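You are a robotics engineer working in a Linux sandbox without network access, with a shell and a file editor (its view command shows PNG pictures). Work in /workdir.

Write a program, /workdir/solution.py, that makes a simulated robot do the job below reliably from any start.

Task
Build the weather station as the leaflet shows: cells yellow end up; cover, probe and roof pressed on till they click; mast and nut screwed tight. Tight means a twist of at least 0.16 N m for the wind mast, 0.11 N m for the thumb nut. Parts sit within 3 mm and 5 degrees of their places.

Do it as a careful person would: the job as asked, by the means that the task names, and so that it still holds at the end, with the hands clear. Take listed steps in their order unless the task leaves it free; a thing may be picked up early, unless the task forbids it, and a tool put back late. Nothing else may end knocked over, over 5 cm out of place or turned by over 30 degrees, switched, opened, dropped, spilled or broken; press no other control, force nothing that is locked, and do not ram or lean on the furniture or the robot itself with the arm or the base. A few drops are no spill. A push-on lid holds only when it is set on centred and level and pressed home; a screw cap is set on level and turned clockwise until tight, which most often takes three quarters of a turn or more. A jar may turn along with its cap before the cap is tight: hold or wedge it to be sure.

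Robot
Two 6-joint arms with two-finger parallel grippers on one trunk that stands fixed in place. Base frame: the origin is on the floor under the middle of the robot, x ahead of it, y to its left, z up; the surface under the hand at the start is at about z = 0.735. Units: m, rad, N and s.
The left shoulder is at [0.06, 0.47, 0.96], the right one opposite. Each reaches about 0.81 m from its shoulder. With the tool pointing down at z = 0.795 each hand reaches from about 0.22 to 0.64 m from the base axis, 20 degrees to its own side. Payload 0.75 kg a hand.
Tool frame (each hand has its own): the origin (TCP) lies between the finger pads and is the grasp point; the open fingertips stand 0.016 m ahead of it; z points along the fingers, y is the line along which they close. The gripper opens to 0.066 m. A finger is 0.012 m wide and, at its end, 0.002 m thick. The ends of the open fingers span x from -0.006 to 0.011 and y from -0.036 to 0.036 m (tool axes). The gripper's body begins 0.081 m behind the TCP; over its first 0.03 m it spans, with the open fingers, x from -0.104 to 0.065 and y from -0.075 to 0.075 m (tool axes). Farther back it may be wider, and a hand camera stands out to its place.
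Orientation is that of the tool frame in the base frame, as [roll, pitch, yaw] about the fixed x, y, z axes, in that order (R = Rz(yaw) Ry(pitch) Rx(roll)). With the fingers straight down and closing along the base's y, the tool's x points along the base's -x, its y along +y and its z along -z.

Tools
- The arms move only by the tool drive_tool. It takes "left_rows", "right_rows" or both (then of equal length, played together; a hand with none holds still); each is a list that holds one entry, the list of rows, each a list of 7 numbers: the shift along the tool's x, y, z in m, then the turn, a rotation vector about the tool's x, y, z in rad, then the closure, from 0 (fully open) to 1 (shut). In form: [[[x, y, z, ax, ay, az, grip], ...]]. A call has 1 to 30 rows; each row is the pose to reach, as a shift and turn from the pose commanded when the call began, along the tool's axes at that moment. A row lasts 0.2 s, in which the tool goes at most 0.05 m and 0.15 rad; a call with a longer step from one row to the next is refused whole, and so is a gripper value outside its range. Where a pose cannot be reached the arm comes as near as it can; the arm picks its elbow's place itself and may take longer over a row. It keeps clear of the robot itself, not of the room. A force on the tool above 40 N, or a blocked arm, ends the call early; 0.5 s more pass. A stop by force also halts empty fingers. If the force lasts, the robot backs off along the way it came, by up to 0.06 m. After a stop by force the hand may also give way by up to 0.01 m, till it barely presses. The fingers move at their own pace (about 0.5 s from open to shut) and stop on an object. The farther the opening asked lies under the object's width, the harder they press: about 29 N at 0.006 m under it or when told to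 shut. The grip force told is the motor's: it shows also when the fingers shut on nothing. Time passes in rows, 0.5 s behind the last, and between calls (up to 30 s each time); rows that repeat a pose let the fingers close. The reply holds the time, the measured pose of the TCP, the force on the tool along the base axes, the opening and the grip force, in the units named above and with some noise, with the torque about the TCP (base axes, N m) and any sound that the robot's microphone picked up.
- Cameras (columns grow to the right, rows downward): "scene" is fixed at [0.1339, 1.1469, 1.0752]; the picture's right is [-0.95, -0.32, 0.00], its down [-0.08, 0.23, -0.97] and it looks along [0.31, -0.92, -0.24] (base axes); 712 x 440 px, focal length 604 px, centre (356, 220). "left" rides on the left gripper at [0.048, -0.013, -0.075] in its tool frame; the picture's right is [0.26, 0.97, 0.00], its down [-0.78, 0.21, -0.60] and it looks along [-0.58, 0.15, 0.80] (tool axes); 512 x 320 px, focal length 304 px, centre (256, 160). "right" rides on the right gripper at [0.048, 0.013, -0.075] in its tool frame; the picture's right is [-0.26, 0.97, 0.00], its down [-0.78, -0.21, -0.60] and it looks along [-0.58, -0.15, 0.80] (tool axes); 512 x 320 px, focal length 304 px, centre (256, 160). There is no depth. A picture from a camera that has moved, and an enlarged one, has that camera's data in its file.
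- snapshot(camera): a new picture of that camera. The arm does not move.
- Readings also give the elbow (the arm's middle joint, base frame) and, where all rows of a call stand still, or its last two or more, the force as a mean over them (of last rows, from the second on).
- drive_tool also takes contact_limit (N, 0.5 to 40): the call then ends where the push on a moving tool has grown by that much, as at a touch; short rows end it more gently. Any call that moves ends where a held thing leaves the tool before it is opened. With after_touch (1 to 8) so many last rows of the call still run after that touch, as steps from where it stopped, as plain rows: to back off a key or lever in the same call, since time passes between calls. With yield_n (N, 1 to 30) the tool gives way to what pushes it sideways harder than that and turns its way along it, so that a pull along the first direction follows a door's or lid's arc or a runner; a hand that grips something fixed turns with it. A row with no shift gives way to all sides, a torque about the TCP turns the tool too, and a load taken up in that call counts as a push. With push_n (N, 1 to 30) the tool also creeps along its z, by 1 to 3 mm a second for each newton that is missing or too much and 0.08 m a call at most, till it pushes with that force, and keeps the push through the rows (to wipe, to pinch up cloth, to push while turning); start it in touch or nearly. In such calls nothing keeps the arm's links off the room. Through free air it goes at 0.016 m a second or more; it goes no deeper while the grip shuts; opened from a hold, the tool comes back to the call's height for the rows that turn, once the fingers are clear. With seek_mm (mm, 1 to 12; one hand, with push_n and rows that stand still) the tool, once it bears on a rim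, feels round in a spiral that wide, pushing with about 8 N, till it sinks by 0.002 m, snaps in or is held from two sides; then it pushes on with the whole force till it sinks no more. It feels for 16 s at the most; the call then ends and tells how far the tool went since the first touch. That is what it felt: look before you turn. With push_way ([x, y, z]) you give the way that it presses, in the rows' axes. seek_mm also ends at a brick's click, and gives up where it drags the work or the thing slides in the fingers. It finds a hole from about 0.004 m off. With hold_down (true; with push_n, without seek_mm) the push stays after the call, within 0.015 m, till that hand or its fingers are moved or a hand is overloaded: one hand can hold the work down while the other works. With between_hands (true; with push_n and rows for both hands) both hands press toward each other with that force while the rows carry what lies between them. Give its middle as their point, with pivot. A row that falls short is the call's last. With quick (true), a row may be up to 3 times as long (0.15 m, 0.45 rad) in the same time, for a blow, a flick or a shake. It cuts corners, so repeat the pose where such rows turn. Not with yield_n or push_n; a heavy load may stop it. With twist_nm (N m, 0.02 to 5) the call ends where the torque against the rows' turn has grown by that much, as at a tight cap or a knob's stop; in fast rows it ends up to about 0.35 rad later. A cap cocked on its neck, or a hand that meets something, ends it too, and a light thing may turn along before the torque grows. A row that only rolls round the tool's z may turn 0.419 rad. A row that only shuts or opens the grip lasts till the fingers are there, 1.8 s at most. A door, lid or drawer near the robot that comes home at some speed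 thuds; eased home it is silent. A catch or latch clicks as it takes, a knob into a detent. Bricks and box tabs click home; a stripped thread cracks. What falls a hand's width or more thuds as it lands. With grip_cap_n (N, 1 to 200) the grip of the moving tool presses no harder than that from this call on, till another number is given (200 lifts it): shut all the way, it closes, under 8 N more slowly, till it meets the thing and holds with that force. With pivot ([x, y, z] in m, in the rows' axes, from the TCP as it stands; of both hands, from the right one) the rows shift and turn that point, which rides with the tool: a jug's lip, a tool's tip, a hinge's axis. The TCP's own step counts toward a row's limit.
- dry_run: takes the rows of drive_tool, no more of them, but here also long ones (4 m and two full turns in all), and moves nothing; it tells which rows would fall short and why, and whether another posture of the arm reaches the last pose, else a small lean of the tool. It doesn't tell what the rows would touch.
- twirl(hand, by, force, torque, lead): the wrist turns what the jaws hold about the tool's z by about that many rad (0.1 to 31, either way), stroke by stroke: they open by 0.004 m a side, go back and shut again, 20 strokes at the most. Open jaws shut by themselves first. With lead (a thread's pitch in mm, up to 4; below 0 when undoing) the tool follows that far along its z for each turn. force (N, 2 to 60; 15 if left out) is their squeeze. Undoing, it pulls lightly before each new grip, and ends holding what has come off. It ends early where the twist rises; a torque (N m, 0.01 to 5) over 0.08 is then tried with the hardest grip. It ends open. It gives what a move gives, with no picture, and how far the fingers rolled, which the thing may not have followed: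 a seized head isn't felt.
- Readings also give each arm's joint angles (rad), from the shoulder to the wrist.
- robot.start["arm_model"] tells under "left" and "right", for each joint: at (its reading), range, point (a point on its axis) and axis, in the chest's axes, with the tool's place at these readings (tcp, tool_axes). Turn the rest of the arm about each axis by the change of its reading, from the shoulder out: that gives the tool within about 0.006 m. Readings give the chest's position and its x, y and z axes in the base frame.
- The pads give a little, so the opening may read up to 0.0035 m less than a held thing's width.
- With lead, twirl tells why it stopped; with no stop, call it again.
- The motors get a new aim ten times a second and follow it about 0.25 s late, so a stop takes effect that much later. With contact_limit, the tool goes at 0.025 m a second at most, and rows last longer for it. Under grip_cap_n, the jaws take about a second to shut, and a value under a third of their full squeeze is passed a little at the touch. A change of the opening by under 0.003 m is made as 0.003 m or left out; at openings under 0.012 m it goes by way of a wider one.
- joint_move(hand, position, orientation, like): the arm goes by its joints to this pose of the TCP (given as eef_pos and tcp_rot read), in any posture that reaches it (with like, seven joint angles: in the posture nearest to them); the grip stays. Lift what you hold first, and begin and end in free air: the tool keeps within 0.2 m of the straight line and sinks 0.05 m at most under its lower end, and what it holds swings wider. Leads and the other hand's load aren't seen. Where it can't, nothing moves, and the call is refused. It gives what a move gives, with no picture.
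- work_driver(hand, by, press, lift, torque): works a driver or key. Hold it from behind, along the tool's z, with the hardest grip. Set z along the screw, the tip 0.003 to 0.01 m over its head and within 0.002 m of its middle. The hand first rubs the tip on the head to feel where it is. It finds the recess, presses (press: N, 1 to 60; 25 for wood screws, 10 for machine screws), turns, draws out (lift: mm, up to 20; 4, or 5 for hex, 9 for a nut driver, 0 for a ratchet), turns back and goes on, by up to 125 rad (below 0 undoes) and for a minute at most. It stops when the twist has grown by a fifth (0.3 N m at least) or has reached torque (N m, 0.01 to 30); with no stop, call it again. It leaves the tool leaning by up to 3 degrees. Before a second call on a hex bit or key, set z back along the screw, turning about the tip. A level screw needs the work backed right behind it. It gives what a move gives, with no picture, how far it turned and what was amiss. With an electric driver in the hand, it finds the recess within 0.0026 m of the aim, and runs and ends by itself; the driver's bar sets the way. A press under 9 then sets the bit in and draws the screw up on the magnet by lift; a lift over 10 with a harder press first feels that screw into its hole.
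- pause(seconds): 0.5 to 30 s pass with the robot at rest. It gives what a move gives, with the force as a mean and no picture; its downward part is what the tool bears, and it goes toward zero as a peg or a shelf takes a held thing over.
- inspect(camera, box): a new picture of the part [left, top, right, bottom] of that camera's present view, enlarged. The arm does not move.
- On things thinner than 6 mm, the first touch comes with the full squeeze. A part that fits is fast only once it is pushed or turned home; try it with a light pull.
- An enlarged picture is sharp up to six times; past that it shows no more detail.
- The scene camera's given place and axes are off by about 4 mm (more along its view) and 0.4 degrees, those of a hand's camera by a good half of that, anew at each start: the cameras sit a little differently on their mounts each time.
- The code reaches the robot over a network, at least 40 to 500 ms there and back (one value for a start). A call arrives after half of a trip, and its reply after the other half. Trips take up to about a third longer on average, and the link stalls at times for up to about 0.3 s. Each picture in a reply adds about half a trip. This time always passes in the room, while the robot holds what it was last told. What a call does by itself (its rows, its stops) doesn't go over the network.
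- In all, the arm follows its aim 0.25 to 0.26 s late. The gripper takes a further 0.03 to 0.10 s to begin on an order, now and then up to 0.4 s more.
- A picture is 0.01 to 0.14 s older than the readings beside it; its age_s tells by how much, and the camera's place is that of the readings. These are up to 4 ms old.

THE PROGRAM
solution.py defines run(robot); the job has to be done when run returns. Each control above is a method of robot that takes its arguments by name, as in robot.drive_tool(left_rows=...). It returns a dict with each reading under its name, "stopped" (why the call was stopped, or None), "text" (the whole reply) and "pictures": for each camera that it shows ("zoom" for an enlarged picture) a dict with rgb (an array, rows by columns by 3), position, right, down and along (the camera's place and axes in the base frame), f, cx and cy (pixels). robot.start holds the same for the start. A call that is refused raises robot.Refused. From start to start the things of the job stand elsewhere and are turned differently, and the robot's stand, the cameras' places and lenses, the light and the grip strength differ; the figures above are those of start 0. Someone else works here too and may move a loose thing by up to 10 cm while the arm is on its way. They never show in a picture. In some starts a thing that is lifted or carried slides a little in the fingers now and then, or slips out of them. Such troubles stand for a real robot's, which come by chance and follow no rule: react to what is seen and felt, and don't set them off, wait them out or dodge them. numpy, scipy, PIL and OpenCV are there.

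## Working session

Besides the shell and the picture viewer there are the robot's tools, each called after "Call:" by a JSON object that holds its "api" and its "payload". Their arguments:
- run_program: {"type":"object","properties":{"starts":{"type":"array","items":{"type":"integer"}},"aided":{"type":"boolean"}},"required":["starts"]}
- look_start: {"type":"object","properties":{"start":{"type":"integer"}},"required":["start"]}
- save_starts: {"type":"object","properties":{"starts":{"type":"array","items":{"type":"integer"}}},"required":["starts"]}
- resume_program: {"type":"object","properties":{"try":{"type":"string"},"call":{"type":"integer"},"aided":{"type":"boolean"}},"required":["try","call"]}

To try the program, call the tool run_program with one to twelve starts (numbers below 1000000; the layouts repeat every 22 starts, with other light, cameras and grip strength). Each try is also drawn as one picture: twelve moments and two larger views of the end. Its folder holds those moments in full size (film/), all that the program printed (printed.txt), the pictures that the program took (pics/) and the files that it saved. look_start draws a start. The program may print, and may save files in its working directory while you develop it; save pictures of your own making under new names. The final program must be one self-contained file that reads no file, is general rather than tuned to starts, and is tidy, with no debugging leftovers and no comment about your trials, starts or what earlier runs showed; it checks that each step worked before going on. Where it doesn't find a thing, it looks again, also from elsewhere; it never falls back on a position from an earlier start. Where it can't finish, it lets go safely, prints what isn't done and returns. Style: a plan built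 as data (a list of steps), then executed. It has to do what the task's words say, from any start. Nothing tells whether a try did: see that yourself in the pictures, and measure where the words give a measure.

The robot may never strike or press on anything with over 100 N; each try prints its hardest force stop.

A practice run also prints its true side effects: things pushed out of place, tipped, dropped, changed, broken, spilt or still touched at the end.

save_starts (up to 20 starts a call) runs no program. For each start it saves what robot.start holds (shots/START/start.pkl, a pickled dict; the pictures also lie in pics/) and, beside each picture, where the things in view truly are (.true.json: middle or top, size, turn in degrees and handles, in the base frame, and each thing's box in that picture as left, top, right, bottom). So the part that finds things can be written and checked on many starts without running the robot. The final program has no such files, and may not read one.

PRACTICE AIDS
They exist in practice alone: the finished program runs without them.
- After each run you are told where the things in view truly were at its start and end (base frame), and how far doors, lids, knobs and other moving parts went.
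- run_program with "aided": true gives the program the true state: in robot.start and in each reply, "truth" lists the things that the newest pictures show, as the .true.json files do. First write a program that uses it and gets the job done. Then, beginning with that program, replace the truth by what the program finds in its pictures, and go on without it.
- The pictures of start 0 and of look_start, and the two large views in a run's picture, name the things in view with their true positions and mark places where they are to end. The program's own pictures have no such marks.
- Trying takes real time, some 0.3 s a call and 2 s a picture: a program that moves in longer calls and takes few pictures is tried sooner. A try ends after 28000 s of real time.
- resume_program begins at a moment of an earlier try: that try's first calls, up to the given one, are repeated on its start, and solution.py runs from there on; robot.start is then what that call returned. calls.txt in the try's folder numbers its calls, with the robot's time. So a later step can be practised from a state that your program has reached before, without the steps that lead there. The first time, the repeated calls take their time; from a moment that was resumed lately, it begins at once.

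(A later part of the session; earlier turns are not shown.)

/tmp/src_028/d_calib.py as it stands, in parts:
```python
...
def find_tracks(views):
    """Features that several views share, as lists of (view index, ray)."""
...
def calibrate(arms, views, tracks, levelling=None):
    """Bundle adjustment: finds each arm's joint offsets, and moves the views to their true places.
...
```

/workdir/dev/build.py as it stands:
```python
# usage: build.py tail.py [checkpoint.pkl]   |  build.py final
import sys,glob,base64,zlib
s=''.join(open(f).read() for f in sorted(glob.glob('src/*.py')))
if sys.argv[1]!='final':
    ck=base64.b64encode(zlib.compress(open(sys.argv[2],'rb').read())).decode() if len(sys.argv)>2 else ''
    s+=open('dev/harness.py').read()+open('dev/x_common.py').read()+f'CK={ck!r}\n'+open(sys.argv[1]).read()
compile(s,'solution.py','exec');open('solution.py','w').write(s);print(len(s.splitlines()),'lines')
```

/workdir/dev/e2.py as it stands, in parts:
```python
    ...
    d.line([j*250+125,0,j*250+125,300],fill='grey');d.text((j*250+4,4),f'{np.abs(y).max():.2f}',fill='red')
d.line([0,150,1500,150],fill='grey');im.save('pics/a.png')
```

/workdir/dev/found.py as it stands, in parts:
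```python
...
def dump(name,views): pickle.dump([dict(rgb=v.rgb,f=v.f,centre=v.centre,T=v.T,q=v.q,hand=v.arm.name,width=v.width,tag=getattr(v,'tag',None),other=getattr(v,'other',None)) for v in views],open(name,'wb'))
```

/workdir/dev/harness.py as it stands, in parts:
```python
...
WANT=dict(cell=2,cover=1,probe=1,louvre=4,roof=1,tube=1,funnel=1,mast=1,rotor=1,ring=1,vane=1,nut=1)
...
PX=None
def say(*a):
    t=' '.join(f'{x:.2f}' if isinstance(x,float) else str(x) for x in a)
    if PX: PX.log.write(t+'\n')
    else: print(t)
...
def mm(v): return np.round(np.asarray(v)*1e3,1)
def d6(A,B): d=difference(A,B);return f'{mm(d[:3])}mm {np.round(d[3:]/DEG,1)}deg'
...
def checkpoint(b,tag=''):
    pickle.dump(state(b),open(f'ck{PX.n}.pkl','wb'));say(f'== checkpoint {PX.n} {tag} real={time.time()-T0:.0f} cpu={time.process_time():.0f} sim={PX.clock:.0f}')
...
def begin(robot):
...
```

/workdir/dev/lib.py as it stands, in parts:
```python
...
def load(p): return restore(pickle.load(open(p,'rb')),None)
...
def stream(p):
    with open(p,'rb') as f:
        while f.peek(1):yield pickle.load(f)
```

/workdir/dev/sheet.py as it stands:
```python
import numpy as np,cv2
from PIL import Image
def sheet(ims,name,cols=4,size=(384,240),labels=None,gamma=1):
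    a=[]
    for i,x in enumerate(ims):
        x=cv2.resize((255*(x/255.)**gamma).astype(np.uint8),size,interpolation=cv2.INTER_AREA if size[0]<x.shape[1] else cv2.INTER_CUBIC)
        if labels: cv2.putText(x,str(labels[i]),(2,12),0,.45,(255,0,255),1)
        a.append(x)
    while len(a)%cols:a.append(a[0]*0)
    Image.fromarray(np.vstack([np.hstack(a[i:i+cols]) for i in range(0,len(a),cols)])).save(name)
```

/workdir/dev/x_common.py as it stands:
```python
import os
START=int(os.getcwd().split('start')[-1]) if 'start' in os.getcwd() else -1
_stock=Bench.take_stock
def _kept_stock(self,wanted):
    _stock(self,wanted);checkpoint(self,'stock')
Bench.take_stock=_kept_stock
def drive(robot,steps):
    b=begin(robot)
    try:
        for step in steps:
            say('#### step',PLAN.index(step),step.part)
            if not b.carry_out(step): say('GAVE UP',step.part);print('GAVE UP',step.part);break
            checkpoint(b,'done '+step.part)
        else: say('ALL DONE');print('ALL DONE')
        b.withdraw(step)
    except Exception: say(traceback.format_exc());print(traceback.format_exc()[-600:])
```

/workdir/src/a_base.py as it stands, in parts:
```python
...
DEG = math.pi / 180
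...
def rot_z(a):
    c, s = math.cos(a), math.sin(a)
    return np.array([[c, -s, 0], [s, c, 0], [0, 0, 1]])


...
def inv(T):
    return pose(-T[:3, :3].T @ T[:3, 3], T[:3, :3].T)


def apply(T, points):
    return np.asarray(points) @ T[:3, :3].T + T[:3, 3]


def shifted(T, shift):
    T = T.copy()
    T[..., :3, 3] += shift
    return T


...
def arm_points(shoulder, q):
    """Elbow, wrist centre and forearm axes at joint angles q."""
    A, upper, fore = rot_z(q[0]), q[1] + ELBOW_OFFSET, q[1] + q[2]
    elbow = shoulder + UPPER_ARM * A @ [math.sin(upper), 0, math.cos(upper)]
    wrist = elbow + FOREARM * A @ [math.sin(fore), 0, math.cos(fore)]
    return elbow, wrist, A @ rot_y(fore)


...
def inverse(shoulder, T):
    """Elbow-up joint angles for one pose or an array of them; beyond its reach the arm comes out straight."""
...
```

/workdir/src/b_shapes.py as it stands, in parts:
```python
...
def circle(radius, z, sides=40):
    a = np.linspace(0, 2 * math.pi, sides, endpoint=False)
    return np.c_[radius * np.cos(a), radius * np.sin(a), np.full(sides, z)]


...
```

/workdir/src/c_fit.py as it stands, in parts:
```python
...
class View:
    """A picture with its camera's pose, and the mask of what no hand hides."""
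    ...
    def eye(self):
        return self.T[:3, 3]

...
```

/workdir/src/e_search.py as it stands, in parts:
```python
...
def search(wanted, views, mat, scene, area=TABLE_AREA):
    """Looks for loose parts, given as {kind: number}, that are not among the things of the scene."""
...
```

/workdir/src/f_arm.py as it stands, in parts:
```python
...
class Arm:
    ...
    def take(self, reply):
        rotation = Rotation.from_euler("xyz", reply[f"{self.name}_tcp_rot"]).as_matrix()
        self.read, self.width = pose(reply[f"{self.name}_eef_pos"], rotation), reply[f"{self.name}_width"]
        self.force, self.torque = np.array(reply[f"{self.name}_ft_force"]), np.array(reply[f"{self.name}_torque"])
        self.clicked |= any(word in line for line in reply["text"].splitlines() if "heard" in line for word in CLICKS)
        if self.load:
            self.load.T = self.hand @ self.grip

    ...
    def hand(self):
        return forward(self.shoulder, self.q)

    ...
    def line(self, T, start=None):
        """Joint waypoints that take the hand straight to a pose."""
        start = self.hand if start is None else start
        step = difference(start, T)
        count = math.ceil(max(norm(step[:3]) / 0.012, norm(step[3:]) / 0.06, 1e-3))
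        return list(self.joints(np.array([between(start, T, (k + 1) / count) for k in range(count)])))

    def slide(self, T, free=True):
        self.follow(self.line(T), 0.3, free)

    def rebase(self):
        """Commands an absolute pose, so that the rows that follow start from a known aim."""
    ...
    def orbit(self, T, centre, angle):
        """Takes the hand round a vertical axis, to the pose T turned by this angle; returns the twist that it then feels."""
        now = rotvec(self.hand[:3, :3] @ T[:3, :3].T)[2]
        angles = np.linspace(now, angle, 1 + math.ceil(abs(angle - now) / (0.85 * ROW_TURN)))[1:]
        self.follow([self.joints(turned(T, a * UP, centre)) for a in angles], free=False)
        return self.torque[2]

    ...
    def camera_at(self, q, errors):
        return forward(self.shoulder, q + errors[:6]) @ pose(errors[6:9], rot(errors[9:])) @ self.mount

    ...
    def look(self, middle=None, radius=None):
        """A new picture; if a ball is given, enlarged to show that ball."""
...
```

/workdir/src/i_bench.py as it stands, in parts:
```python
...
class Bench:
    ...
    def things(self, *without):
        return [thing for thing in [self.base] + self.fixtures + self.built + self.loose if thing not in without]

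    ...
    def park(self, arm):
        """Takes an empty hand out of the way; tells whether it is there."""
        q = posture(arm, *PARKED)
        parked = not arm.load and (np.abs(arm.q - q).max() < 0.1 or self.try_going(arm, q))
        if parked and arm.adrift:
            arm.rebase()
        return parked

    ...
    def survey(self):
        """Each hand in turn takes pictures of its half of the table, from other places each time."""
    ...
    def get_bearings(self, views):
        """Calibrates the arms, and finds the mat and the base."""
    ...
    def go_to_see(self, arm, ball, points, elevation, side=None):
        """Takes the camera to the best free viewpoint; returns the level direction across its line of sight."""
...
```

```bash
cd /workdir && cat dev/lib.py dev/mot.py; grep -n "swoop" runs/029_start16/log.txt | awk 'NR%4==0' | cut -c1-120 | head -70
```

```text
import sys,glob,pickle,time;sys.path.insert(0,'dev')
from PIL import ImageDraw
from sheet import *
for f in sorted(glob.glob('src/*.py')):exec(compile(open(f).read(),f,'exec'))
exec(compile(open('dev/harness.py').read(),'harness','exec'))
def draw(v,ths,scene=None,g=.6): return overlay(v,ths,scene or ths,g)
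def kind_of(t): return t['name'].split()[-1]
def load(p): return restore(pickle.load(open(p,'rb')),None)
def layout(st):
    b=load('runs/013_start1/ck83.pkl')
    if st in(1,3): return load(f'runs/013_start{st}/ck83.pkl')
    V,m,bs,tr=pickle.load(open(f'dev/v{st}.pkl','rb'));b.mat.T=m;b.base.T=bs
    for f in b.fixtures:f.T=m
    b.loose=[Thing(k,T) for k,T in pickle.load(open(f'dev/f{st}.pkl','rb'))];return b
def kept(p):
    vs,ts,n=pickle.load(open(p,'rb'));V=[]
    for png,f,c,T,free,g in vs:
        v=View(cv2.imdecode(png,1),f,c,T);v.free=np.unpackbits(free)[:v.free.size].reshape(v.free.shape)>0;v.gain=g;V.append(v)
    S=[Thing(k,T,hand_shape(abs(w)) if k=='hand' else LIMB if k=='limb' else None) for k,T,w in ts];return V,S[:n],S
class A:pass
def stream(p):
    with open(p,'rb') as f:
        while f.peek(1):yield pickle.load(f)
exec(open('dev/lib.py').read())
np.set_printoptions(precision=1)
prev={}
for n,name,sh,aim,read,F,M,w in stream(glob.glob(f'runs/{sys.argv[1]}*/motion.pkl')[0]):
    q=inverse(sh,read);c=inverse(sh,aim);el,wr,_=arm_points(sh,q);A=rot_z(q[0]);tau=np.array([np.cross(UP,wr-sh),np.cross(A[:,1],wr-sh),np.cross(A[:,1],wr-el)])@F
    if name in prev and int(sys.argv[2])<=n<=int(sys.argv[3]):
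        f=lambda v:' '.join(f'{x:6.1f}' for x in np.clip(v,-999,999))
        print(n,name[0],'dc',f((c-prev[name][0])[:5]*1e3),'| dq',f((q-prev[name][1])[:5]*1e3),'| lead',f((c-q)[:5]*1e3),'| tau',f(tau))
    prev[name]=c,q
13:    swoop [ 0.1 -2.3 -0.9] [ 1.1 -0.1 -4.2 -3.2  2.3  2.9]
28:    swoop [-0.   0.5  0.6] [ 0.   5.3 -5.5 -1.  -1.2  2.8]
38:    swoop [-0.   1.1 -1. ] [-0.4  3.8 -3.4 -4.4 -1.8  1.5]
80:    swoop [ 1.3 -1.   0.2] [  3.3  16.6 -25.    1.6   6.2  -0.1]
84:    swoop [ 0.3 -2.3 -2.2] [  3.6  17.5 -25.    0.4   9.4   1.6]
96:    swoop [-0.4 -1.  -3. ] [  2.5  18.2 -25.   11.3   3.9 -16.1]
100:    swoop [-1.3 -1.8 -3. ] [  1.3  19.9 -25.   20.1   1.4 -23.5]
109:    swoop [-0.1 -0.9 -0.1] [  5.4  17.9 -25.   -4.1   6.7   2.6]
132:    swoop [-0.8 -1.1 -1.8] [  4.2  14.9 -25.    7.9   6.2  -6.6]
139:    swoop [-0.8 -0.4 -3.8] [  2.3  23.4 -25.    4.2  15.7  -2.6]
143:    swoop [-1.2 -1.3 -3.4] [  2.7  22.6 -25.    0.2  12.1   0.8]
150:    swoop [-1.1 -1.1 -3.3] [  2.6  24.9 -25.    0.9  14.    3.5]
154:    swoop [-2.3 -2.5 -6.6] [  2.8  25.  -25.    1.1  15.2   2. ]
161:    swoop [-4.8 -3.5 -2.7] [  1.   25.  -25.   -2.   25.    2.8]
165:    swoop [-4.3 -3.9 -3.5] [ -0.4  25.  -25.   -2.8  20.4   3.9]
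172:    swoop [-24.2 -22.6 -25.2] [  4.2  25.  -25.   -1.3  25.   -2.5]
176:    swoop [-25.7 -21.3 -15.1] [  4.2  25.  -25.   -1.5  25.   -3. ]
192:    swoop [ 2.7 -2.9  1.7] [  4.4   5.  -10.3   1.9   7.    1.1]
199:    swoop [-7.2  2.2  5.6] [  4.1   9.8 -17.6   3.1   3.5   4.6]
203:    swoop [-1.  -0.8 -1.1] [  4.9  19.3 -25.   -6.1   6.3   6.5]
231:    swoop [-0.3 -1.4 -0.1] [ 7.4  5.6 -8.8  8.8 -3.4  1.5]
238:    swoop [-0.3 -1.7 -2.8] [  4.   19.7 -25.   -0.9   6.6   7.2]
242:    swoop [-1.1 -0.8 -5. ] [  3.3  21.4 -25.   -1.7   9.4   7.2]
249:    swoop [-1.6 -1.2 -3.5] [  1.3  25.  -25.    1.5  10.9   3. ]
253:    swoop [-1.9 -1.5 -2.9] [  1.4  25.  -25.   -0.3  11.4   3.7]
260:    swoop [-2.  -1.8 -2.7] [  2.5  25.  -25.   -1.9   9.7   6. ]
264:    swoop [-2.1 -0.8 -3.2] [  1.   25.  -25.    1.    9.9   1.9]
271:    swoop [-3.6 -2.8 -3.2] [  1.8  25.  -25.   -1.5  12.5   5.5]
275:    swoop [-1.8 -2.2 -3.4] [  2.8  25.  -25.   -1.8  12.9   4. ]
```

```bash
cd /workdir && export OMP_NUM_THREADS=1 OPENBLAS_NUM_THREADS=1 && cat > dev/e6.py <<'E'
exec(open('dev/lib.py').read())
import matplotlib;matplotlib.use('Agg');import matplotlib.pyplot as plt
sts=[16,7,13,2]
fig,ax=plt.subplots(len(sts),4,figsize=(18,12))
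for r,st in enumerate(sts):
    D=[]
    for n,name,sh,aim,read,F,M,w in stream(f'runs/029_start{st}/motion.pkl'):
        q=inverse(sh,read);c=inverse(sh,aim);wr=arm_points(sh,q)[1];wc=arm_points(sh,c)[1]
        D.append([n,name=='left',*q,*(c-q),*((wc-wr)@rot_z(q[0]))])
    D=np.array(D)
    for l,m in((1,'o'),(0,'x')):
        d=D[D[:,1]==l]
        ax[r,0].scatter(d[:,4],d[:,10]*1e3,c=d[:,0],marker=m,s=9,vmin=0,vmax=D[-1,0]);ax[r,0].set_ylim(-80,40);ax[r,0].set_title(f'{st} lead3 vs q3')
        ax[r,1].scatter(d[:,4],d[:,9]*1e3,c=d[:,0],marker=m,s=9,vmin=0,vmax=D[-1,0]);ax[r,1].set_ylim(-60,60);ax[r,1].set_title('lead2 vs q3')
        ax[r,2].scatter(d[:,0],d[:,14]*1e3,c=d[:,4],marker=m,s=9,vmin=.3,vmax=2);ax[r,2].set_ylim(-20,20);ax[r,2].set_title('wrist radial lead vs n')
        ax[r,3].scatter(d[:,0],d[:,15]*1e3,c=d[:,4],marker=m,s=9,vmin=.3,vmax=2);ax[r,3].set_ylim(-20,20);ax[r,3].set_title('wrist lateral lead vs n')
plt.tight_layout();plt.savefig('pics/a.png',dpi=80)
E
python3 dev/e6.py
```

```text
Traceback (most recent call last):
  File "/workdir/dev/e6.py", line 2, in <module>
    import matplotlib;matplotlib.use('Agg');import matplotlib.pyplot as plt
    ^^^^^^^^^^^^^^^^^
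ModuleNotFoundError: No module named 'matplotlib'
```

```bash
cd /workdir && export OMP_NUM_THREADS=1 OPENBLAS_NUM_THREADS=1 && cat > dev/plot.py <<'E'
import numpy as np,cv2
from PIL import Image
def panel(x,y,c=None,xl=None,yl=None,title='',size=(420,280),cl=None):
    x,y=np.asarray(x,float),np.asarray(y,float);W,H=size;im=np.full((H,W,3),255,np.uint8)
    xl=xl or (x.min(),x.max()+1e-9);yl=yl or (y.min(),y.max()+1e-9)
    X=lambda v:int(36+(v-xl[0])/(xl[1]-xl[0])*(W-42));Y=lambda v:int(H-18-(np.clip(v,*yl)-yl[0])/(yl[1]-yl[0])*(H-36))
    for v in np.linspace(*yl,5):cv2.line(im,(36,Y(v)),(W,Y(v)),(215,215,215));cv2.putText(im,f'{v:.3g}',(0,Y(v)+4),0,.35,(0,0,0))
    for v in np.linspace(*xl,5):cv2.line(im,(X(v),18),(X(v),H-18),(215,215,215));cv2.putText(im,f'{v:.3g}',(X(v)-22,H-4),0,.35,(0,0,0))
    c=np.zeros(len(x)) if c is None else np.asarray(c,float);cl=cl or (c.min(),c.max()+1e-9)
    col=cv2.applyColorMap((np.clip((c-cl[0])/(cl[1]-cl[0]),0,1)*255).astype(np.uint8)[None],cv2.COLORMAP_TURBO)[0,:,::-1] if len(c) else []
    for a,b,k in zip(x,y,col):cv2.circle(im,(X(a),Y(b)),2,tuple(int(v) for v in k),-1)
    cv2.putText(im,title,(40,13),0,.45,(0,0,0));return im
def save(rows,p='pics/a.png'):Image.fromarray(np.vstack([np.hstack(r) for r in rows])).save(p)
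E
cat > dev/e6.py <<'E'
exec(open('dev/lib.py').read())
import plot
rows=[]
for st,arm in[(16,'left'),(16,'right'),(7,'right'),(2,'left')]:
    D=[]
    for n,name,sh,aim,read,F,M,w in stream(f'runs/029_start{st}/motion.pkl'):
        q=inverse(sh,read);c=inverse(sh,aim);wr=arm_points(sh,q)[1];wc=arm_points(sh,c)[1]
        if name==arm:D.append([n,0,*q,*(c-q),*((wc-wr)@rot_z(q[0]))])
    d=np.array(D)
    rows.append([plot.panel(d[:,4],d[:,10]*1e3,d[:,0],(.2,2.2),(-80,40),f'{st} {arm} lead3 vs q3'),plot.panel(d[:,4],d[:,9]*1e3,d[:,0],(.2,2.2),(-60,60),'lead2 vs q3'),
      plot.panel(d[:,0],d[:,14]*1e3,d[:,4],None,(-20,20),'wrist radial lead vs n',cl=(.3,2)),plot.panel(d[:,0],d[:,15]*1e3,d[:,4],None,(-20,20),'lateral lead vs n',cl=(.3,2))])
plot.save(rows)
E
python3 dev/e6.py
```

```text
(no output)
```

View /workdir/pics/a.png

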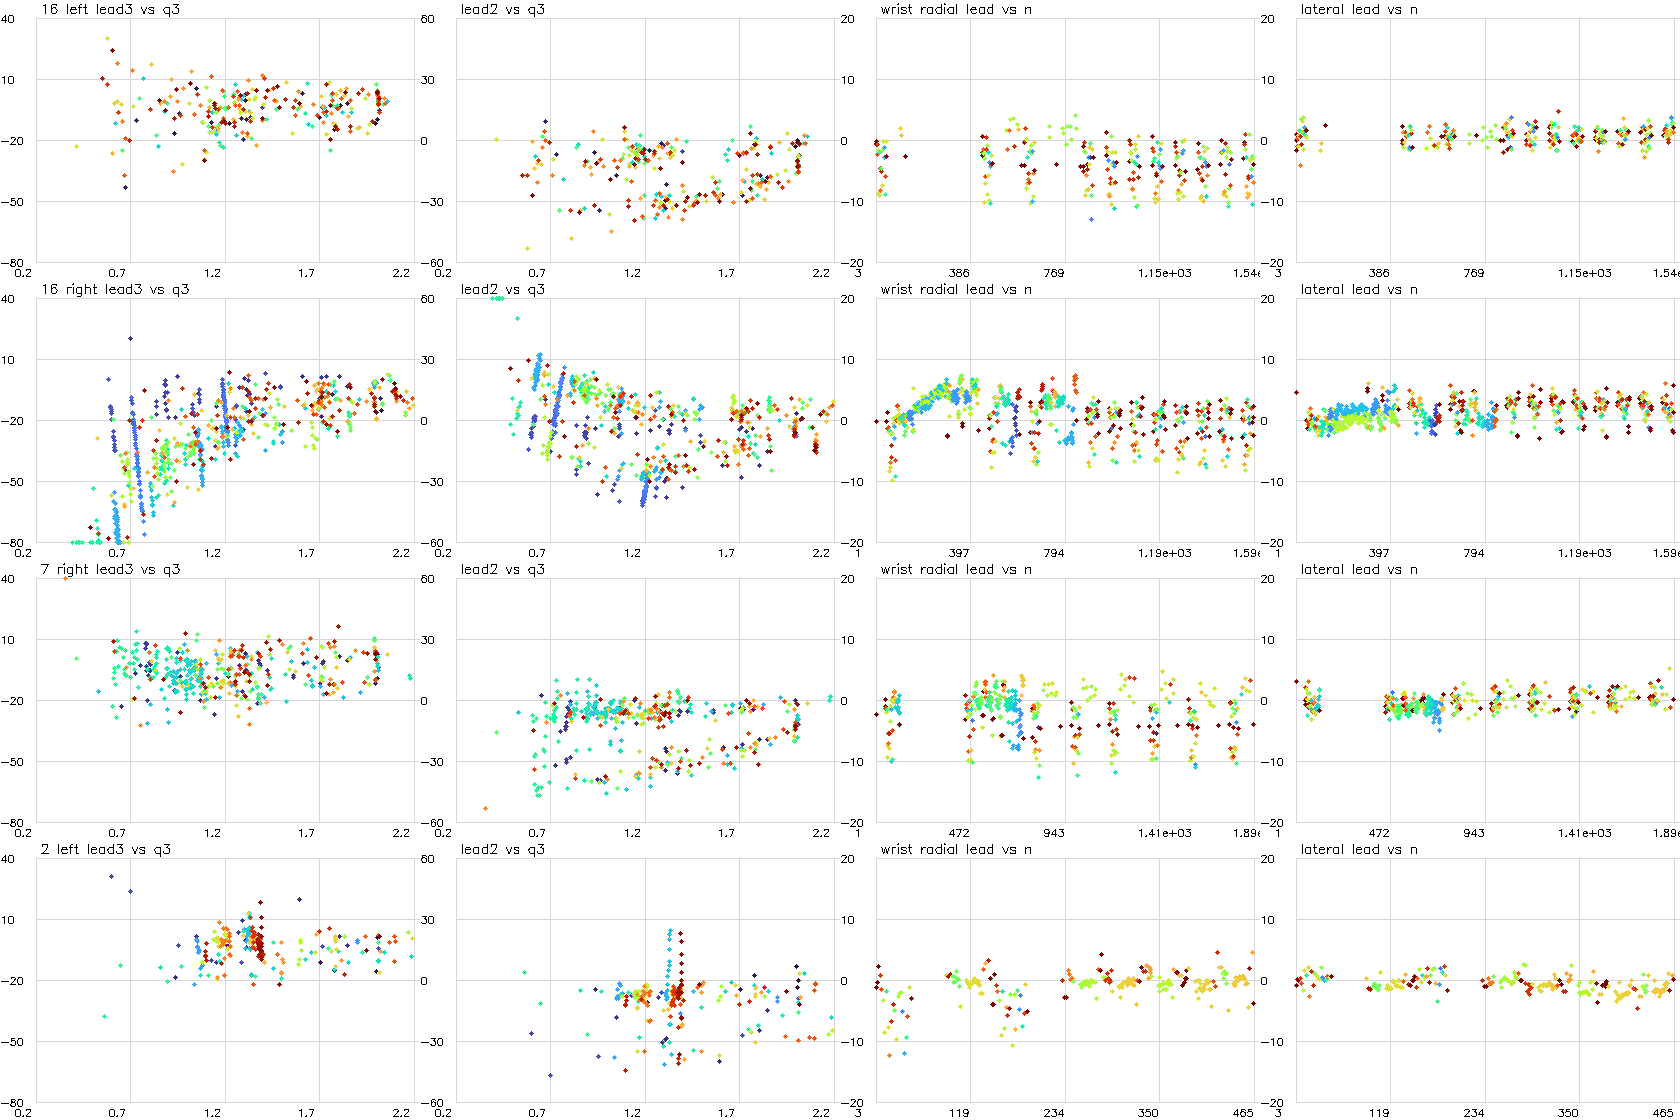

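```bash
cd /workdir && cat > dev/t_cal.py <<'E'
def run(robot):
    b=begin(robot);views=b.survey();b.get_bearings(views)
    b.loose=search(WANT,views,b.mat,b.things());checkpoint(b,'stock')
    rng=np.random.default_rng(START);extra=[]
    for arm in b.arms:
        b.park(arm.other);side=None
        for k in range(20):
            c=np.array([rng.uniform(.38,.68),arm.side*rng.uniform(-.05,.55),rng.choice([.75,.75,.80])])
            try:
                side=b.go_to_see(arm,(c,.03),c+circle(.01,0,6),rng.choice([24,38,38,55])*DEG,side if k%2 else None);extra.append(arm.look())
            except Trouble as t:say(t)
    pickle.dump([(v.arm.name,v.q,v.rgb,v.f,v.centre,v.T,np.packbits(v.free)) for v in views+extra],open('views.pkl','wb'));say(len(views),len(extra))
    for arm in b.arms:b.park(arm)
    arm=b.arms[START%2];arm.rebase()
    def raw(rows): arm.take(PX.drive_tool(**{arm.name+'_rows':[rows]}))
    arm.slide(shifted(arm.hand,[.12,0,-.03]));first=None
    for k in range(26):
        if START in(2,7):
            raw([[.01004,0,0,0,0,.1004,0]]*2);raw([[-.00996,0,0,0,0,-.0996,0]]*2)
        else:
            if k==0:T,c=arm.hand,arm.hand[:3,3]+[.02,0,0]
            arm.orbit(T,c,.8);arm.orbit(T,c,-.8)
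        first=arm.read if k==1 else first
        if k>1 and k%4==1:say('cycle',k,d6(np.eye(4),inv(first)@arm.read))
E
python3 dev/build.py dev/t_cal.py
```

```text
2285 lines
```

Call:
{"api": "run_program", "payload": {"starts": [2,7,16,13]}}

```text
start 2: the program ran to its end; ended at 520 s after 241 calls; force stops 0; side effects: none; picture: runs/030_start2/film.png
truly, at the start (base frame, m): penlight cell middle [0.688, 0.356, 0.769], turned -11.0 degrees; penlight cell middle [0.526, 0.564, 0.76], turned 20.0 degrees; shield louvre middle [0.436, 0.295, 0.75], turned -105.0 degrees; shield louvre middle [0.393, 0.416, 0.75], turned -166.0 degrees; shield louvre middle [0.435, 0.192, 0.75], turned -101.0 degrees; shield louvre middle [0.395, 0.113, 0.75], turned -8.0 degrees; rain tube middle [0.413, 0.005, 0.779], turned -129.0 degrees; rain funnel middle [0.474, -0.16, 0.76], turned -101.0 degrees; cup rotor middle [0.649, -0.34, 0.752], turned 10.0 degrees; spacer ring middle [0.49, -0.365, 0.739], turned 108.0 degrees; wind vane middle [0.615, -0.229, 0.764], turned -10.0 degrees; cell cover middle [0.582, 0.314, 0.758], turned 98.0 degrees; temperature probe middle [0.63, 0.315, 0.786], turned -90.0 degrees; shield roof middle [0.665, 0.54, 0.751], turned -112.0 degrees; wind mast middle [0.54, -0.125, 0.834], turned -90.0 degrees; thumb nut middle [0.51, -0.29, 0.752], turned 70.0 degrees
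truly, at the end (base frame, m): penlight cell middle [0.688, 0.356, 0.769], turned -11.0 degrees; penlight cell middle [0.526, 0.564, 0.76], turned 20.0 degrees; shield louvre middle [0.436, 0.295, 0.75], turned -105.0 degrees; shield louvre middle [0.393, 0.416, 0.75], turned -166.0 degrees; shield louvre middle [0.435, 0.192, 0.75], turned -101.0 degrees; shield louvre middle [0.395, 0.113, 0.75], turned -8.0 degrees; rain tube middle [0.413, 0.005, 0.779], turned -129.0 degrees; rain funnel middle [0.474, -0.16, 0.76], turned -101.0 degrees; cup rotor middle [0.649, -0.34, 0.752], turned 10.0 degrees; spacer ring middle [0.49, -0.365, 0.739], turned 108.0 degrees; wind vane middle [0.615, -0.229, 0.764], turned -10.0 degrees; cell cover middle [0.582, 0.314, 0.758], turned 98.0 degrees; temperature probe middle [0.63, 0.315, 0.786], turned -90.0 degrees; shield roof middle [0.665, 0.54, 0.751], turned -112.0 degrees; wind mast middle [0.54, -0.125, 0.834], turned -90.0 degrees; thumb nut middle [0.51, -0.29, 0.752], turned 70.0 degrees

start 7: the program ran to its end; ended at 462 s after 237 calls; force stops 0; side effects: none; picture: runs/030_start7/film.png
truly, at the start (base frame, m): penlight cell middle [0.451, 0.255, 0.769], turned 147.0 degrees; penlight cell middle [0.574, 0.383, 0.769], turned 103.0 degrees; shield louvre middle [0.432, 0.312, 0.75], turned 6.0 degrees; shield louvre middle [0.378, 0.412, 0.748], turned 115.0 degrees; shield louvre middle [0.438, 0.075, 0.75], turned -63.0 degrees; shield louvre middle [0.556, 0.294, 0.75], turned -152.0 degrees; rain tube middle [0.394, -0.178, 0.779], turned -122.0 degrees; rain funnel middle [0.494, -0.408, 0.751], turned 12.0 degrees; cup rotor middle [0.692, -0.405, 0.752], turned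 -114.0 degrees; spacer ring middle [0.444, -0.247, 0.748], turned 144.0 degrees; wind vane middle [0.645, -0.126, 0.764], turned -90.0 degrees; cell cover middle [0.574, 0.488, 0.757], turned -176.0 degrees; temperature probe middle [0.63, 0.265, 0.786], turned -90.0 degrees; shield roof middle [0.659, 0.458, 0.753], turned 135.0 degrees; wind mast middle [0.54, -0.175, 0.834], turned -90.0 degrees; thumb nut middle [0.57, -0.224, 0.752], turned 141.0 degrees
truly, at the end (base frame, m): penlight cell middle [0.451, 0.255, 0.769], turned 147.0 degrees; penlight cell middle [0.574, 0.383, 0.769], turned 103.0 degrees; shield louvre middle [0.432, 0.312, 0.75], turned 6.0 degrees; shield louvre middle [0.378, 0.412, 0.748], turned 115.0 degrees; shield louvre middle [0.438, 0.075, 0.75], turned -63.0 degrees; shield louvre middle [0.556, 0.294, 0.75], turned -152.0 degrees; rain tube middle [0.394, -0.178, 0.779], turned -122.0 degrees; rain funnel middle [0.494, -0.408, 0.751], turned 12.0 degrees; cup rotor middle [0.692, -0.405, 0.752], turned -114.0 degrees; spacer ring middle [0.444, -0.247, 0.748], turned 144.0 degrees; wind vane middle [0.645, -0.126, 0.764], turned -90.0 degrees; cell cover middle [0.574, 0.488, 0.757], turned -176.0 degrees; temperature probe middle [0.63, 0.265, 0.786], turned -90.0 degrees; shield roof middle [0.659, 0.458, 0.753], turned 135.0 degrees; wind mast middle [0.54, -0.175, 0.834], turned -90.0 degrees; thumb nut middle [0.57, -0.224, 0.752], turned 141.0 degrees

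start 16: the program ran to its end; ended at 670 s after 238 calls; force stops 0; side effects: none; picture: runs/030_start16/film.png
truly, at the start (base frame, m): penlight cell middle [0.529, 0.261, 0.769], turned 137.0 degrees; penlight cell middle [0.538, 0.357, 0.769], turned 121.0 degrees; shield louvre middle [0.626, 0.334, 0.75], turned -175.0 degrees; shield louvre middle [0.478, 0.336, 0.75], turned -82.0 degrees; shield louvre middle [0.498, -0.007, 0.75], turned 18.0 degrees; shield louvre middle [0.629, 0.235, 0.75], turned -175.0 degrees; rain tube middle [0.461, 0.096, 0.779], turned 95.0 degrees; rain funnel middle [0.456, -0.115, 0.76], turned -63.0 degrees; cup rotor middle [0.745, -0.42, 0.759], turned -56.0 degrees; spacer ring middle [0.507, -0.334, 0.748], turned 69.0 degrees; wind vane middle [0.695, -0.176, 0.764], turned -90.0 degrees; cell cover middle [0.738, 0.453, 0.754], turned 72.0 degrees; temperature probe middle [0.68, 0.215, 0.786], turned -90.0 degrees; shield roof middle [0.627, 0.455, 0.749], turned 12.0 degrees; wind mast middle [0.59, -0.225, 0.834], turned -90.0 degrees; thumb nut middle [0.465, -0.407, 0.752], turned 135.0 degrees
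truly, at the end (base frame, m): penlight cell middle [0.529, 0.261, 0.769], turned 137.0 degrees; penlight cell middle [0.538, 0.357, 0.769], turned 121.0 degrees; shield louvre middle [0.626, 0.334, 0.75], turned -175.0 degrees; shield louvre middle [0.478, 0.336, 0.75], turned -82.0 degrees; shield louvre middle [0.498, -0.007, 0.75], turned 18.0 degrees; shield louvre middle [0.629, 0.235, 0.75], turned -175.0 degrees; rain tube middle [0.461, 0.096, 0.779], turned 95.0 degrees; rain funnel middle [0.456, -0.115, 0.76], turned -63.0 degrees; cup rotor middle [0.745, -0.42, 0.759], turned -56.0 degrees; spacer ring middle [0.507, -0.334, 0.748], turned 69.0 degrees; wind vane middle [0.695, -0.176, 0.764], turned -90.0 degrees; cell cover middle [0.738, 0.453, 0.754], turned 72.0 degrees; temperature probe middle [0.68, 0.215, 0.786], turned -90.0 degrees; shield roof middle [0.627, 0.455, 0.749], turned 12.0 degrees; wind mast middle [0.59, -0.225, 0.834], turned -90.0 degrees; thumb nut middle [0.465, -0.407, 0.752], turned 135.0 degrees

start 13: the program ran to its end; ended at 683 s after 240 calls; force stops 0; side effects: none; picture: runs/030_start13/film.png
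truly, at the start (base frame, m): penlight cell middle [0.662, 0.328, 0.769], turned 26.0 degrees; penlight cell middle [0.588, 0.547, 0.76], turned 76.0 degrees; shield louvre middle [0.641, 0.186, 0.75], turned 29.0 degrees; shield louvre middle [0.295, 0.473, 0.741], turned 114.0 degrees; shield louvre middle [0.388, 0.064, 0.75], turned 2.0 degrees; shield louvre middle [0.448, 0.232, 0.75], turned -32.0 degrees; rain tube middle [0.432, -0.068, 0.779], turned -113.0 degrees; rain funnel middle [0.357, -0.178, 0.753], turned 15.0 degrees; cup rotor middle [0.579, -0.346, 0.756], turned -107.0 degrees; spacer ring middle [0.59, -0.148, 0.748], turned 177.0 degrees; wind vane middle [0.645, -0.076, 0.764], turned -90.0 degrees; cell cover middle [0.54, 0.345, 0.758], turned -62.0 degrees; temperature probe middle [0.63, 0.315, 0.786], turned -90.0 degrees; shield roof middle [0.44, 0.57, 0.744], turned 78.0 degrees; wind mast middle [0.54, -0.125, 0.834], turned -90.0 degrees; thumb nut middle [0.508, -0.228, 0.752], turned 67.0 degrees
truly, at the end (base frame, m): penlight cell middle [0.662, 0.328, 0.769], turned 26.0 degrees; penlight cell middle [0.588, 0.547, 0.76], turned 76.0 degrees; shield louvre middle [0.641, 0.186, 0.75], turned 29.0 degrees; shield louvre middle [0.295, 0.473, 0.741], turned 114.0 degrees; shield louvre middle [0.388, 0.064, 0.75], turned 2.0 degrees; shield louvre middle [0.448, 0.232, 0.75], turned -32.0 degrees; rain tube middle [0.432, -0.068, 0.779], turned -113.0 degrees; rain funnel middle [0.357, -0.178, 0.753], turned 15.0 degrees; cup rotor middle [0.579, -0.346, 0.756], turned -107.0 degrees; spacer ring middle [0.59, -0.148, 0.748], turned 177.0 degrees; wind vane middle [0.645, -0.076, 0.764], turned -90.0 degrees; cell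 cover middle [0.54, 0.345, 0.758], turned -62.0 degrees; temperature probe middle [0.63, 0.315, 0.786], turned -90.0 degrees; shield roof middle [0.44, 0.57, 0.744], turned 78.0 degrees; wind mast middle [0.54, -0.125, 0.834], turned -90.0 degrees; thumb nut middle [0.508, -0.228, 0.752], turned 67.0 degrees
```

```bash
cd /workdir; for s in 2 7 16 13; do echo == $s; cut -c1-160 runs/030_start$s/log.txt; done
```

```text
== 2
== checkpoint 87 stock real=159 cpu=29 sim=138
40 40
cycle 5 [ 0.1 -3.7  0.1]mm [-0.1  0.   0.2]deg
cycle 9 [ 1.1 -6.3  1.2]mm [-0.2 -0.1  0.3]deg
cycle 13 [ -0.4 -11.2  -0.7]mm [-0.3  0.   0.6]deg
cycle 17 [  1.8 -15.9   0.2]mm [ 0.  -0.1  0.7]deg
cycle 21 [  1.  -20.5  -2.2]mm [-0.2  0.1  0.8]deg
cycle 25 [  4.1 -24.9  -0.7]mm [ 0.  -0.1  1.2]deg
== 7
== checkpoint 87 stock real=152 cpu=30 sim=123
40 40
cycle 5 [ 1.2 -3.6 -0. ]mm [-0.1 -0.1 -0.4]deg
cycle 9 [ 0.2 -8.1 -0.4]mm [ 0.  -0.3 -0.1]deg
cycle 13 [  2.4 -12.1  -0.3]mm [-0.1 -0.2  0.3]deg
cycle 17 [  2.7 -16.6   0.9]mm [-0.1 -0.1  0.6]deg
cycle 21 [  2.3 -21.2  -0.4]mm [-0.2 -0.1  0.3]deg
cycle 25 [  1.  -24.   -0.1]mm [-0.1 -0.   0.6]deg
== 16
== checkpoint 87 stock real=166 cpu=31 sim=146
40 40
cycle 5 [ 1.4  0.6 -0.3]mm [-0.1  0.  -0.2]deg
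cycle 9 [ 0.1  0.4 -1.5]mm [-0.1 -0.1 -0. ]deg
cycle 13 [ 1.6  0.8 -0.1]mm [-0.1 -0.   0. ]deg
cycle 17 [-0.3  0.6  0.2]mm [ 0.1  0.1 -0.2]deg
cycle 21 [ 0.3  2.2 -0.3]mm [-0.1 -0.1  0.1]deg
cycle 25 [ 0.4  1.8 -0.7]mm [-0.2  0.2 -0.1]deg
== 13
== checkpoint 87 stock real=166 cpu=29 sim=145
40 40
cycle 5 [ 0.7  0.2 -0.2]mm [0.  0.2 0.2]deg
cycle 9 [-0.4  1.1 -0.1]mm [0. 0. 0.]deg
cycle 13 [-0.1  0.9 -0.4]mm [-0.   0.   0.2]deg
cycle 17 [1.3 0.5 0.1]mm [ 0.1  0.  -0. ]deg
cycle 21 [ 1.   0.9 -0.2]mm [0.  0.  0.2]deg
cycle 25 [2.1 1.5 0.2]mm [-0.   0.1 -0.1]deg
```

```bash
cd /workdir && export OMP_NUM_THREADS=1 OPENBLAS_NUM_THREADS=1 && cat > dev/e7.py <<'E'
exec(open('dev/lib.py').read())
import copy
st=int(sys.argv[1]);b=load(f'runs/030_start{st}/ck87.pkl');arms={a.name:a for a in b.arms};V=[]
for name,q,rgb,f,c,T,free in pickle.load(open(f'runs/030_start{st}/views.pkl','rb')):
    v=View(rgb,f,c,T,arms[name],q);v.free=np.unpackbits(free)[:v.free.size].reshape(v.free.shape)>0;V.append(v)
e0={a.name:a.errors.copy() for a in b.arms}
tr=find_tracks(V);print(st,'tracks',len(tr),'obs per extra view',[sum(i==k for t in tr for i,_ in t) for k in range(40,80)])
pickle.dump(tr,open(f'dev/tr{st}.pkl','wb'))
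T0=[v.T.copy() for v in V]
calibrate(b.arms,V,tr,np.eye(4))
for a in b.arms:print(a.name,mm(e0[a.name]),'\n    ',mm(a.errors))
for lo,hi in((0,20),(20,40),(40,60),(60,80)):
    tgt=lambda T:apply(T,[0,0,.2])
    old=np.array([tgt(v.arm.camera_at(v.q,e0[v.arm.name]))-tgt(v.T) for v in V[lo:hi]]);new=np.array([tgt(v.arm.camera_at(v.q,v.arm.errors))-tgt(v.T) for v in V[lo:hi]])
    print(lo,'old mean',mm(old.mean(0)),'sd',mm(old.std(0)),'max',mm(np.abs(old).max(0)),'| new sd',mm(new.std(0)),'max',mm(np.abs(new).max(0)))
E
(python3 dev/e7.py 2; python3 dev/e7.py 7) > /tmp/a.txt & (python3 dev/e7.py 16; python3 dev/e7.py 13) > /tmp/b.txt; wait; cat /tmp/a.txt /tmp/b.txt
```

```text
2 tracks 988 obs per extra view [11, 0, 14, 127, 24, 33, 15, 1, 10, 13, 0, 52, 37, 10, 124, 0, 0, 31, 33, 164, 13, 200, 4, 20, 18, 0, 73, 0, 9, 257, 57, 9, 38, 0, 23, 267, 9, 23, 0, 0]
left [-4.8  1.6 -1.  45.8 42.7 -4.9  0.2  0.  -0.1  0.1  1.1 -0. ] 
     [-4.8 -1.4  4.1 45.1 41.7 -5.6 -0.2 -0.5 -0.   1.   3.1 -0. ]
right [-19.7 -10.1  10.2  93.4 -10.7  16.9   0.4  -0.1  -0.5   8.   -5.6   0. ] 
     [-20.  -16.2  20.7  92.  -15.4  15.3   0.2   0.4  -1.1   7.5  -1.    0. ]
0 old mean [0.9 0.4 0.5] sd [0.4 0.4 0.3] max [1.9 1.2 1. ] | new sd [0.2 0.2 0.2] max [0.5 0.7 0.5]
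20 old mean [1.2 0.4 0.1] sd [0.5 0.4 0.5] max [1.9 1.2 1.3] | new sd [0.3 0.2 0.4] max [0.9 0.5 1. ]
40 old mean [ 0.6 -0.4 -0.1] sd [0.5 1.  0.4] max [1.6 2.2 0.9] | new sd [0.1 0.2 0.2] max [0.3 0.7 0.4]
60 old mean [ 1.6  0.9 -0.2] sd [0.7 1.  0.7] max [2.5 2.3 2. ] | new sd [0.2 0.2 0.5] max [0.6 0.6 1.8]
7 tracks 850 obs per extra view [1, 3, 0, 16, 8, 30, 33, 0, 2, 26, 185, 0, 20, 0, 0, 99, 10, 62, 21, 24, 30, 0, 4, 0, 32, 0, 5, 54, 0, 5, 0, 81, 0, 3, 0, 0, 0, 124, 0, 0]
left [ 14.5  -4.7   8.2  -2.9  57.3 -18.2  -0.1   0.1  -0.2  -0.4  -8.4  -0. ] 
     [ 15.6  -5.6   9.5  -2.5  56.4 -18.2  -0.1   0.3  -0.2   3.   -7.9  -0. ]
right [ 19.7  -4.2   2.9 -16.   -7.   30.2   0.1  -0.1   0.1  -3.4   3.3   0.1] 
     [ 20.8  -1.1  -0.  -16.8  -6.1  30.   -0.   -0.1   0.2  -1.1   0.1   0.1]
0 old mean [-0.1 -0.4  0.1] sd [0.2 0.2 0.1] max [0.6 0.9 0.3] | new sd [0.1 0.1 0.1] max [0.3 0.3 0.2]
20 old mean [-0.6 -0.3  0.3] sd [0.3 0.4 0.3] max [1.  0.8 0.8] | new sd [0.  0.1 0.1] max [0.1 0.3 0.3]
40 old mean [-0.1 -0.5 -0. ] sd [0.3 0.2 0.2] max [0.6 0.9 0.5] | new sd [0.1 0.1 0.1] max [0.3 0.3 0.3]
60 old mean [ 0.2 -0.4  1.1] sd [0.3 0.5 0.3] max [1.  1.1 1.6] | new sd [0.1 0.1 0.1] max [0.2 0.2 0.4]
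16 tracks 998 obs per extra view [34, 2, 4, 182, 0, 86, 9, 98, 11, 0, 0, 48, 3, 2, 48, 5, 0, 3, 157, 30, 5, 23, 0, 28, 0, 28, 0, 74, 78, 56, 211, 31, 33, 212, 48, 46, 73, 8, 2, 82]
left [ 23.5  -3.1  -0.4 -39.3  36.3  12.2   0.    0.3   0.1   4.8  -0.4   0. ] 
     [ 20.3  -1.8  -1.9 -38.1  36.8   9.8  -0.1   0.2   0.1   2.1  -0.7   0. ]
right [-10.4  -3.4   1.   54.5 -12.7  71.3   0.2  -0.2  -0.4   3.7  -5.    0.2] 
     [-12.9  -8.8   8.1  56.  -15.6  70.5  -0.1  -0.2  -0.9   2.1  -0.1   0.2]
0 old mean [0.1 0.9 0.1] sd [0.4 0.4 0.2] max [0.7 1.5 0.6] | new sd [0.1 0.1 0.1] max [0.2 0.3 0.4]
20 old mean [ 0.7  0.9 -0.5] sd [0.5 0.5 0.5] max [1.5 1.6 1.2] | new sd [0.2 0.1 0.2] max [0.5 0.4 0.5]
40 old mean [0.4 1.5 0.4] sd [0.7 0.4 0.3] max [1.5 2.3 0.9] | new sd [0.1 0.1 0.1] max [0.4 0.5 0.2]
60 old mean [ 0.6  1.6 -0.7] sd [0.5 0.8 0.5] max [1.7 2.5 2.1] | new sd [0.2 0.2 0.4] max [0.6 0.5 1.3]
13 tracks 969 obs per extra view [0, 0, 0, 140, 1, 55, 87, 13, 14, 22, 6, 101, 60, 43, 33, 20, 8, 182, 56, 13, 21, 0, 101, 1, 53, 0, 14, 16, 15, 12, 0, 0, 26, 56, 25, 20, 16, 0, 104, 23]
left [ 15.2  -1.2  -1.2 -29.   -2.4 -52.2   0.2  -0.2  -0.1  -6.   -3.6  -0.1] 
     [ 17.4  -2.8   0.8 -30.2  -2.4 -50.8   0.1  -0.1  -0.4  -4.8  -2.1  -0.1]
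right [ 18.5  -1.5  -0.2 -40.9 -38.9 -36.    0.    0.    0.1   2.   -1.   -0.1] 
     [ 20.5   1.1  -2.5 -41.4 -37.9 -35.1  -0.3   0.4   0.1   2.4  -2.7  -0.1]
0 old mean [ 0.2 -0.8 -0.2] sd [0.3 0.3 0.2] max [0.7 1.4 0.6] | new sd [0.1 0.1 0.1] max [0.2 0.2 0.4]
20 old mean [-0.2 -1.1  0.3] sd [0.4 0.4 0.2] max [0.9 1.7 0.6] | new sd [0.1 0.1 0. ] max [0.2 0.1 0.1]
40 old mean [-0.  -1.2 -0.5] sd [0.5 0.3 0.3] max [1.  1.8 0.9] | new sd [0.1 0.1 0.2] max [0.2 0.2 0.4]
60 old mean [ 0.3 -0.9  0.8] sd [0.3 0.2 0.2] max [0.8 1.2 1.3] | new sd [0.1 0.1 0.1] max [0.2 0.2 0.2]
```

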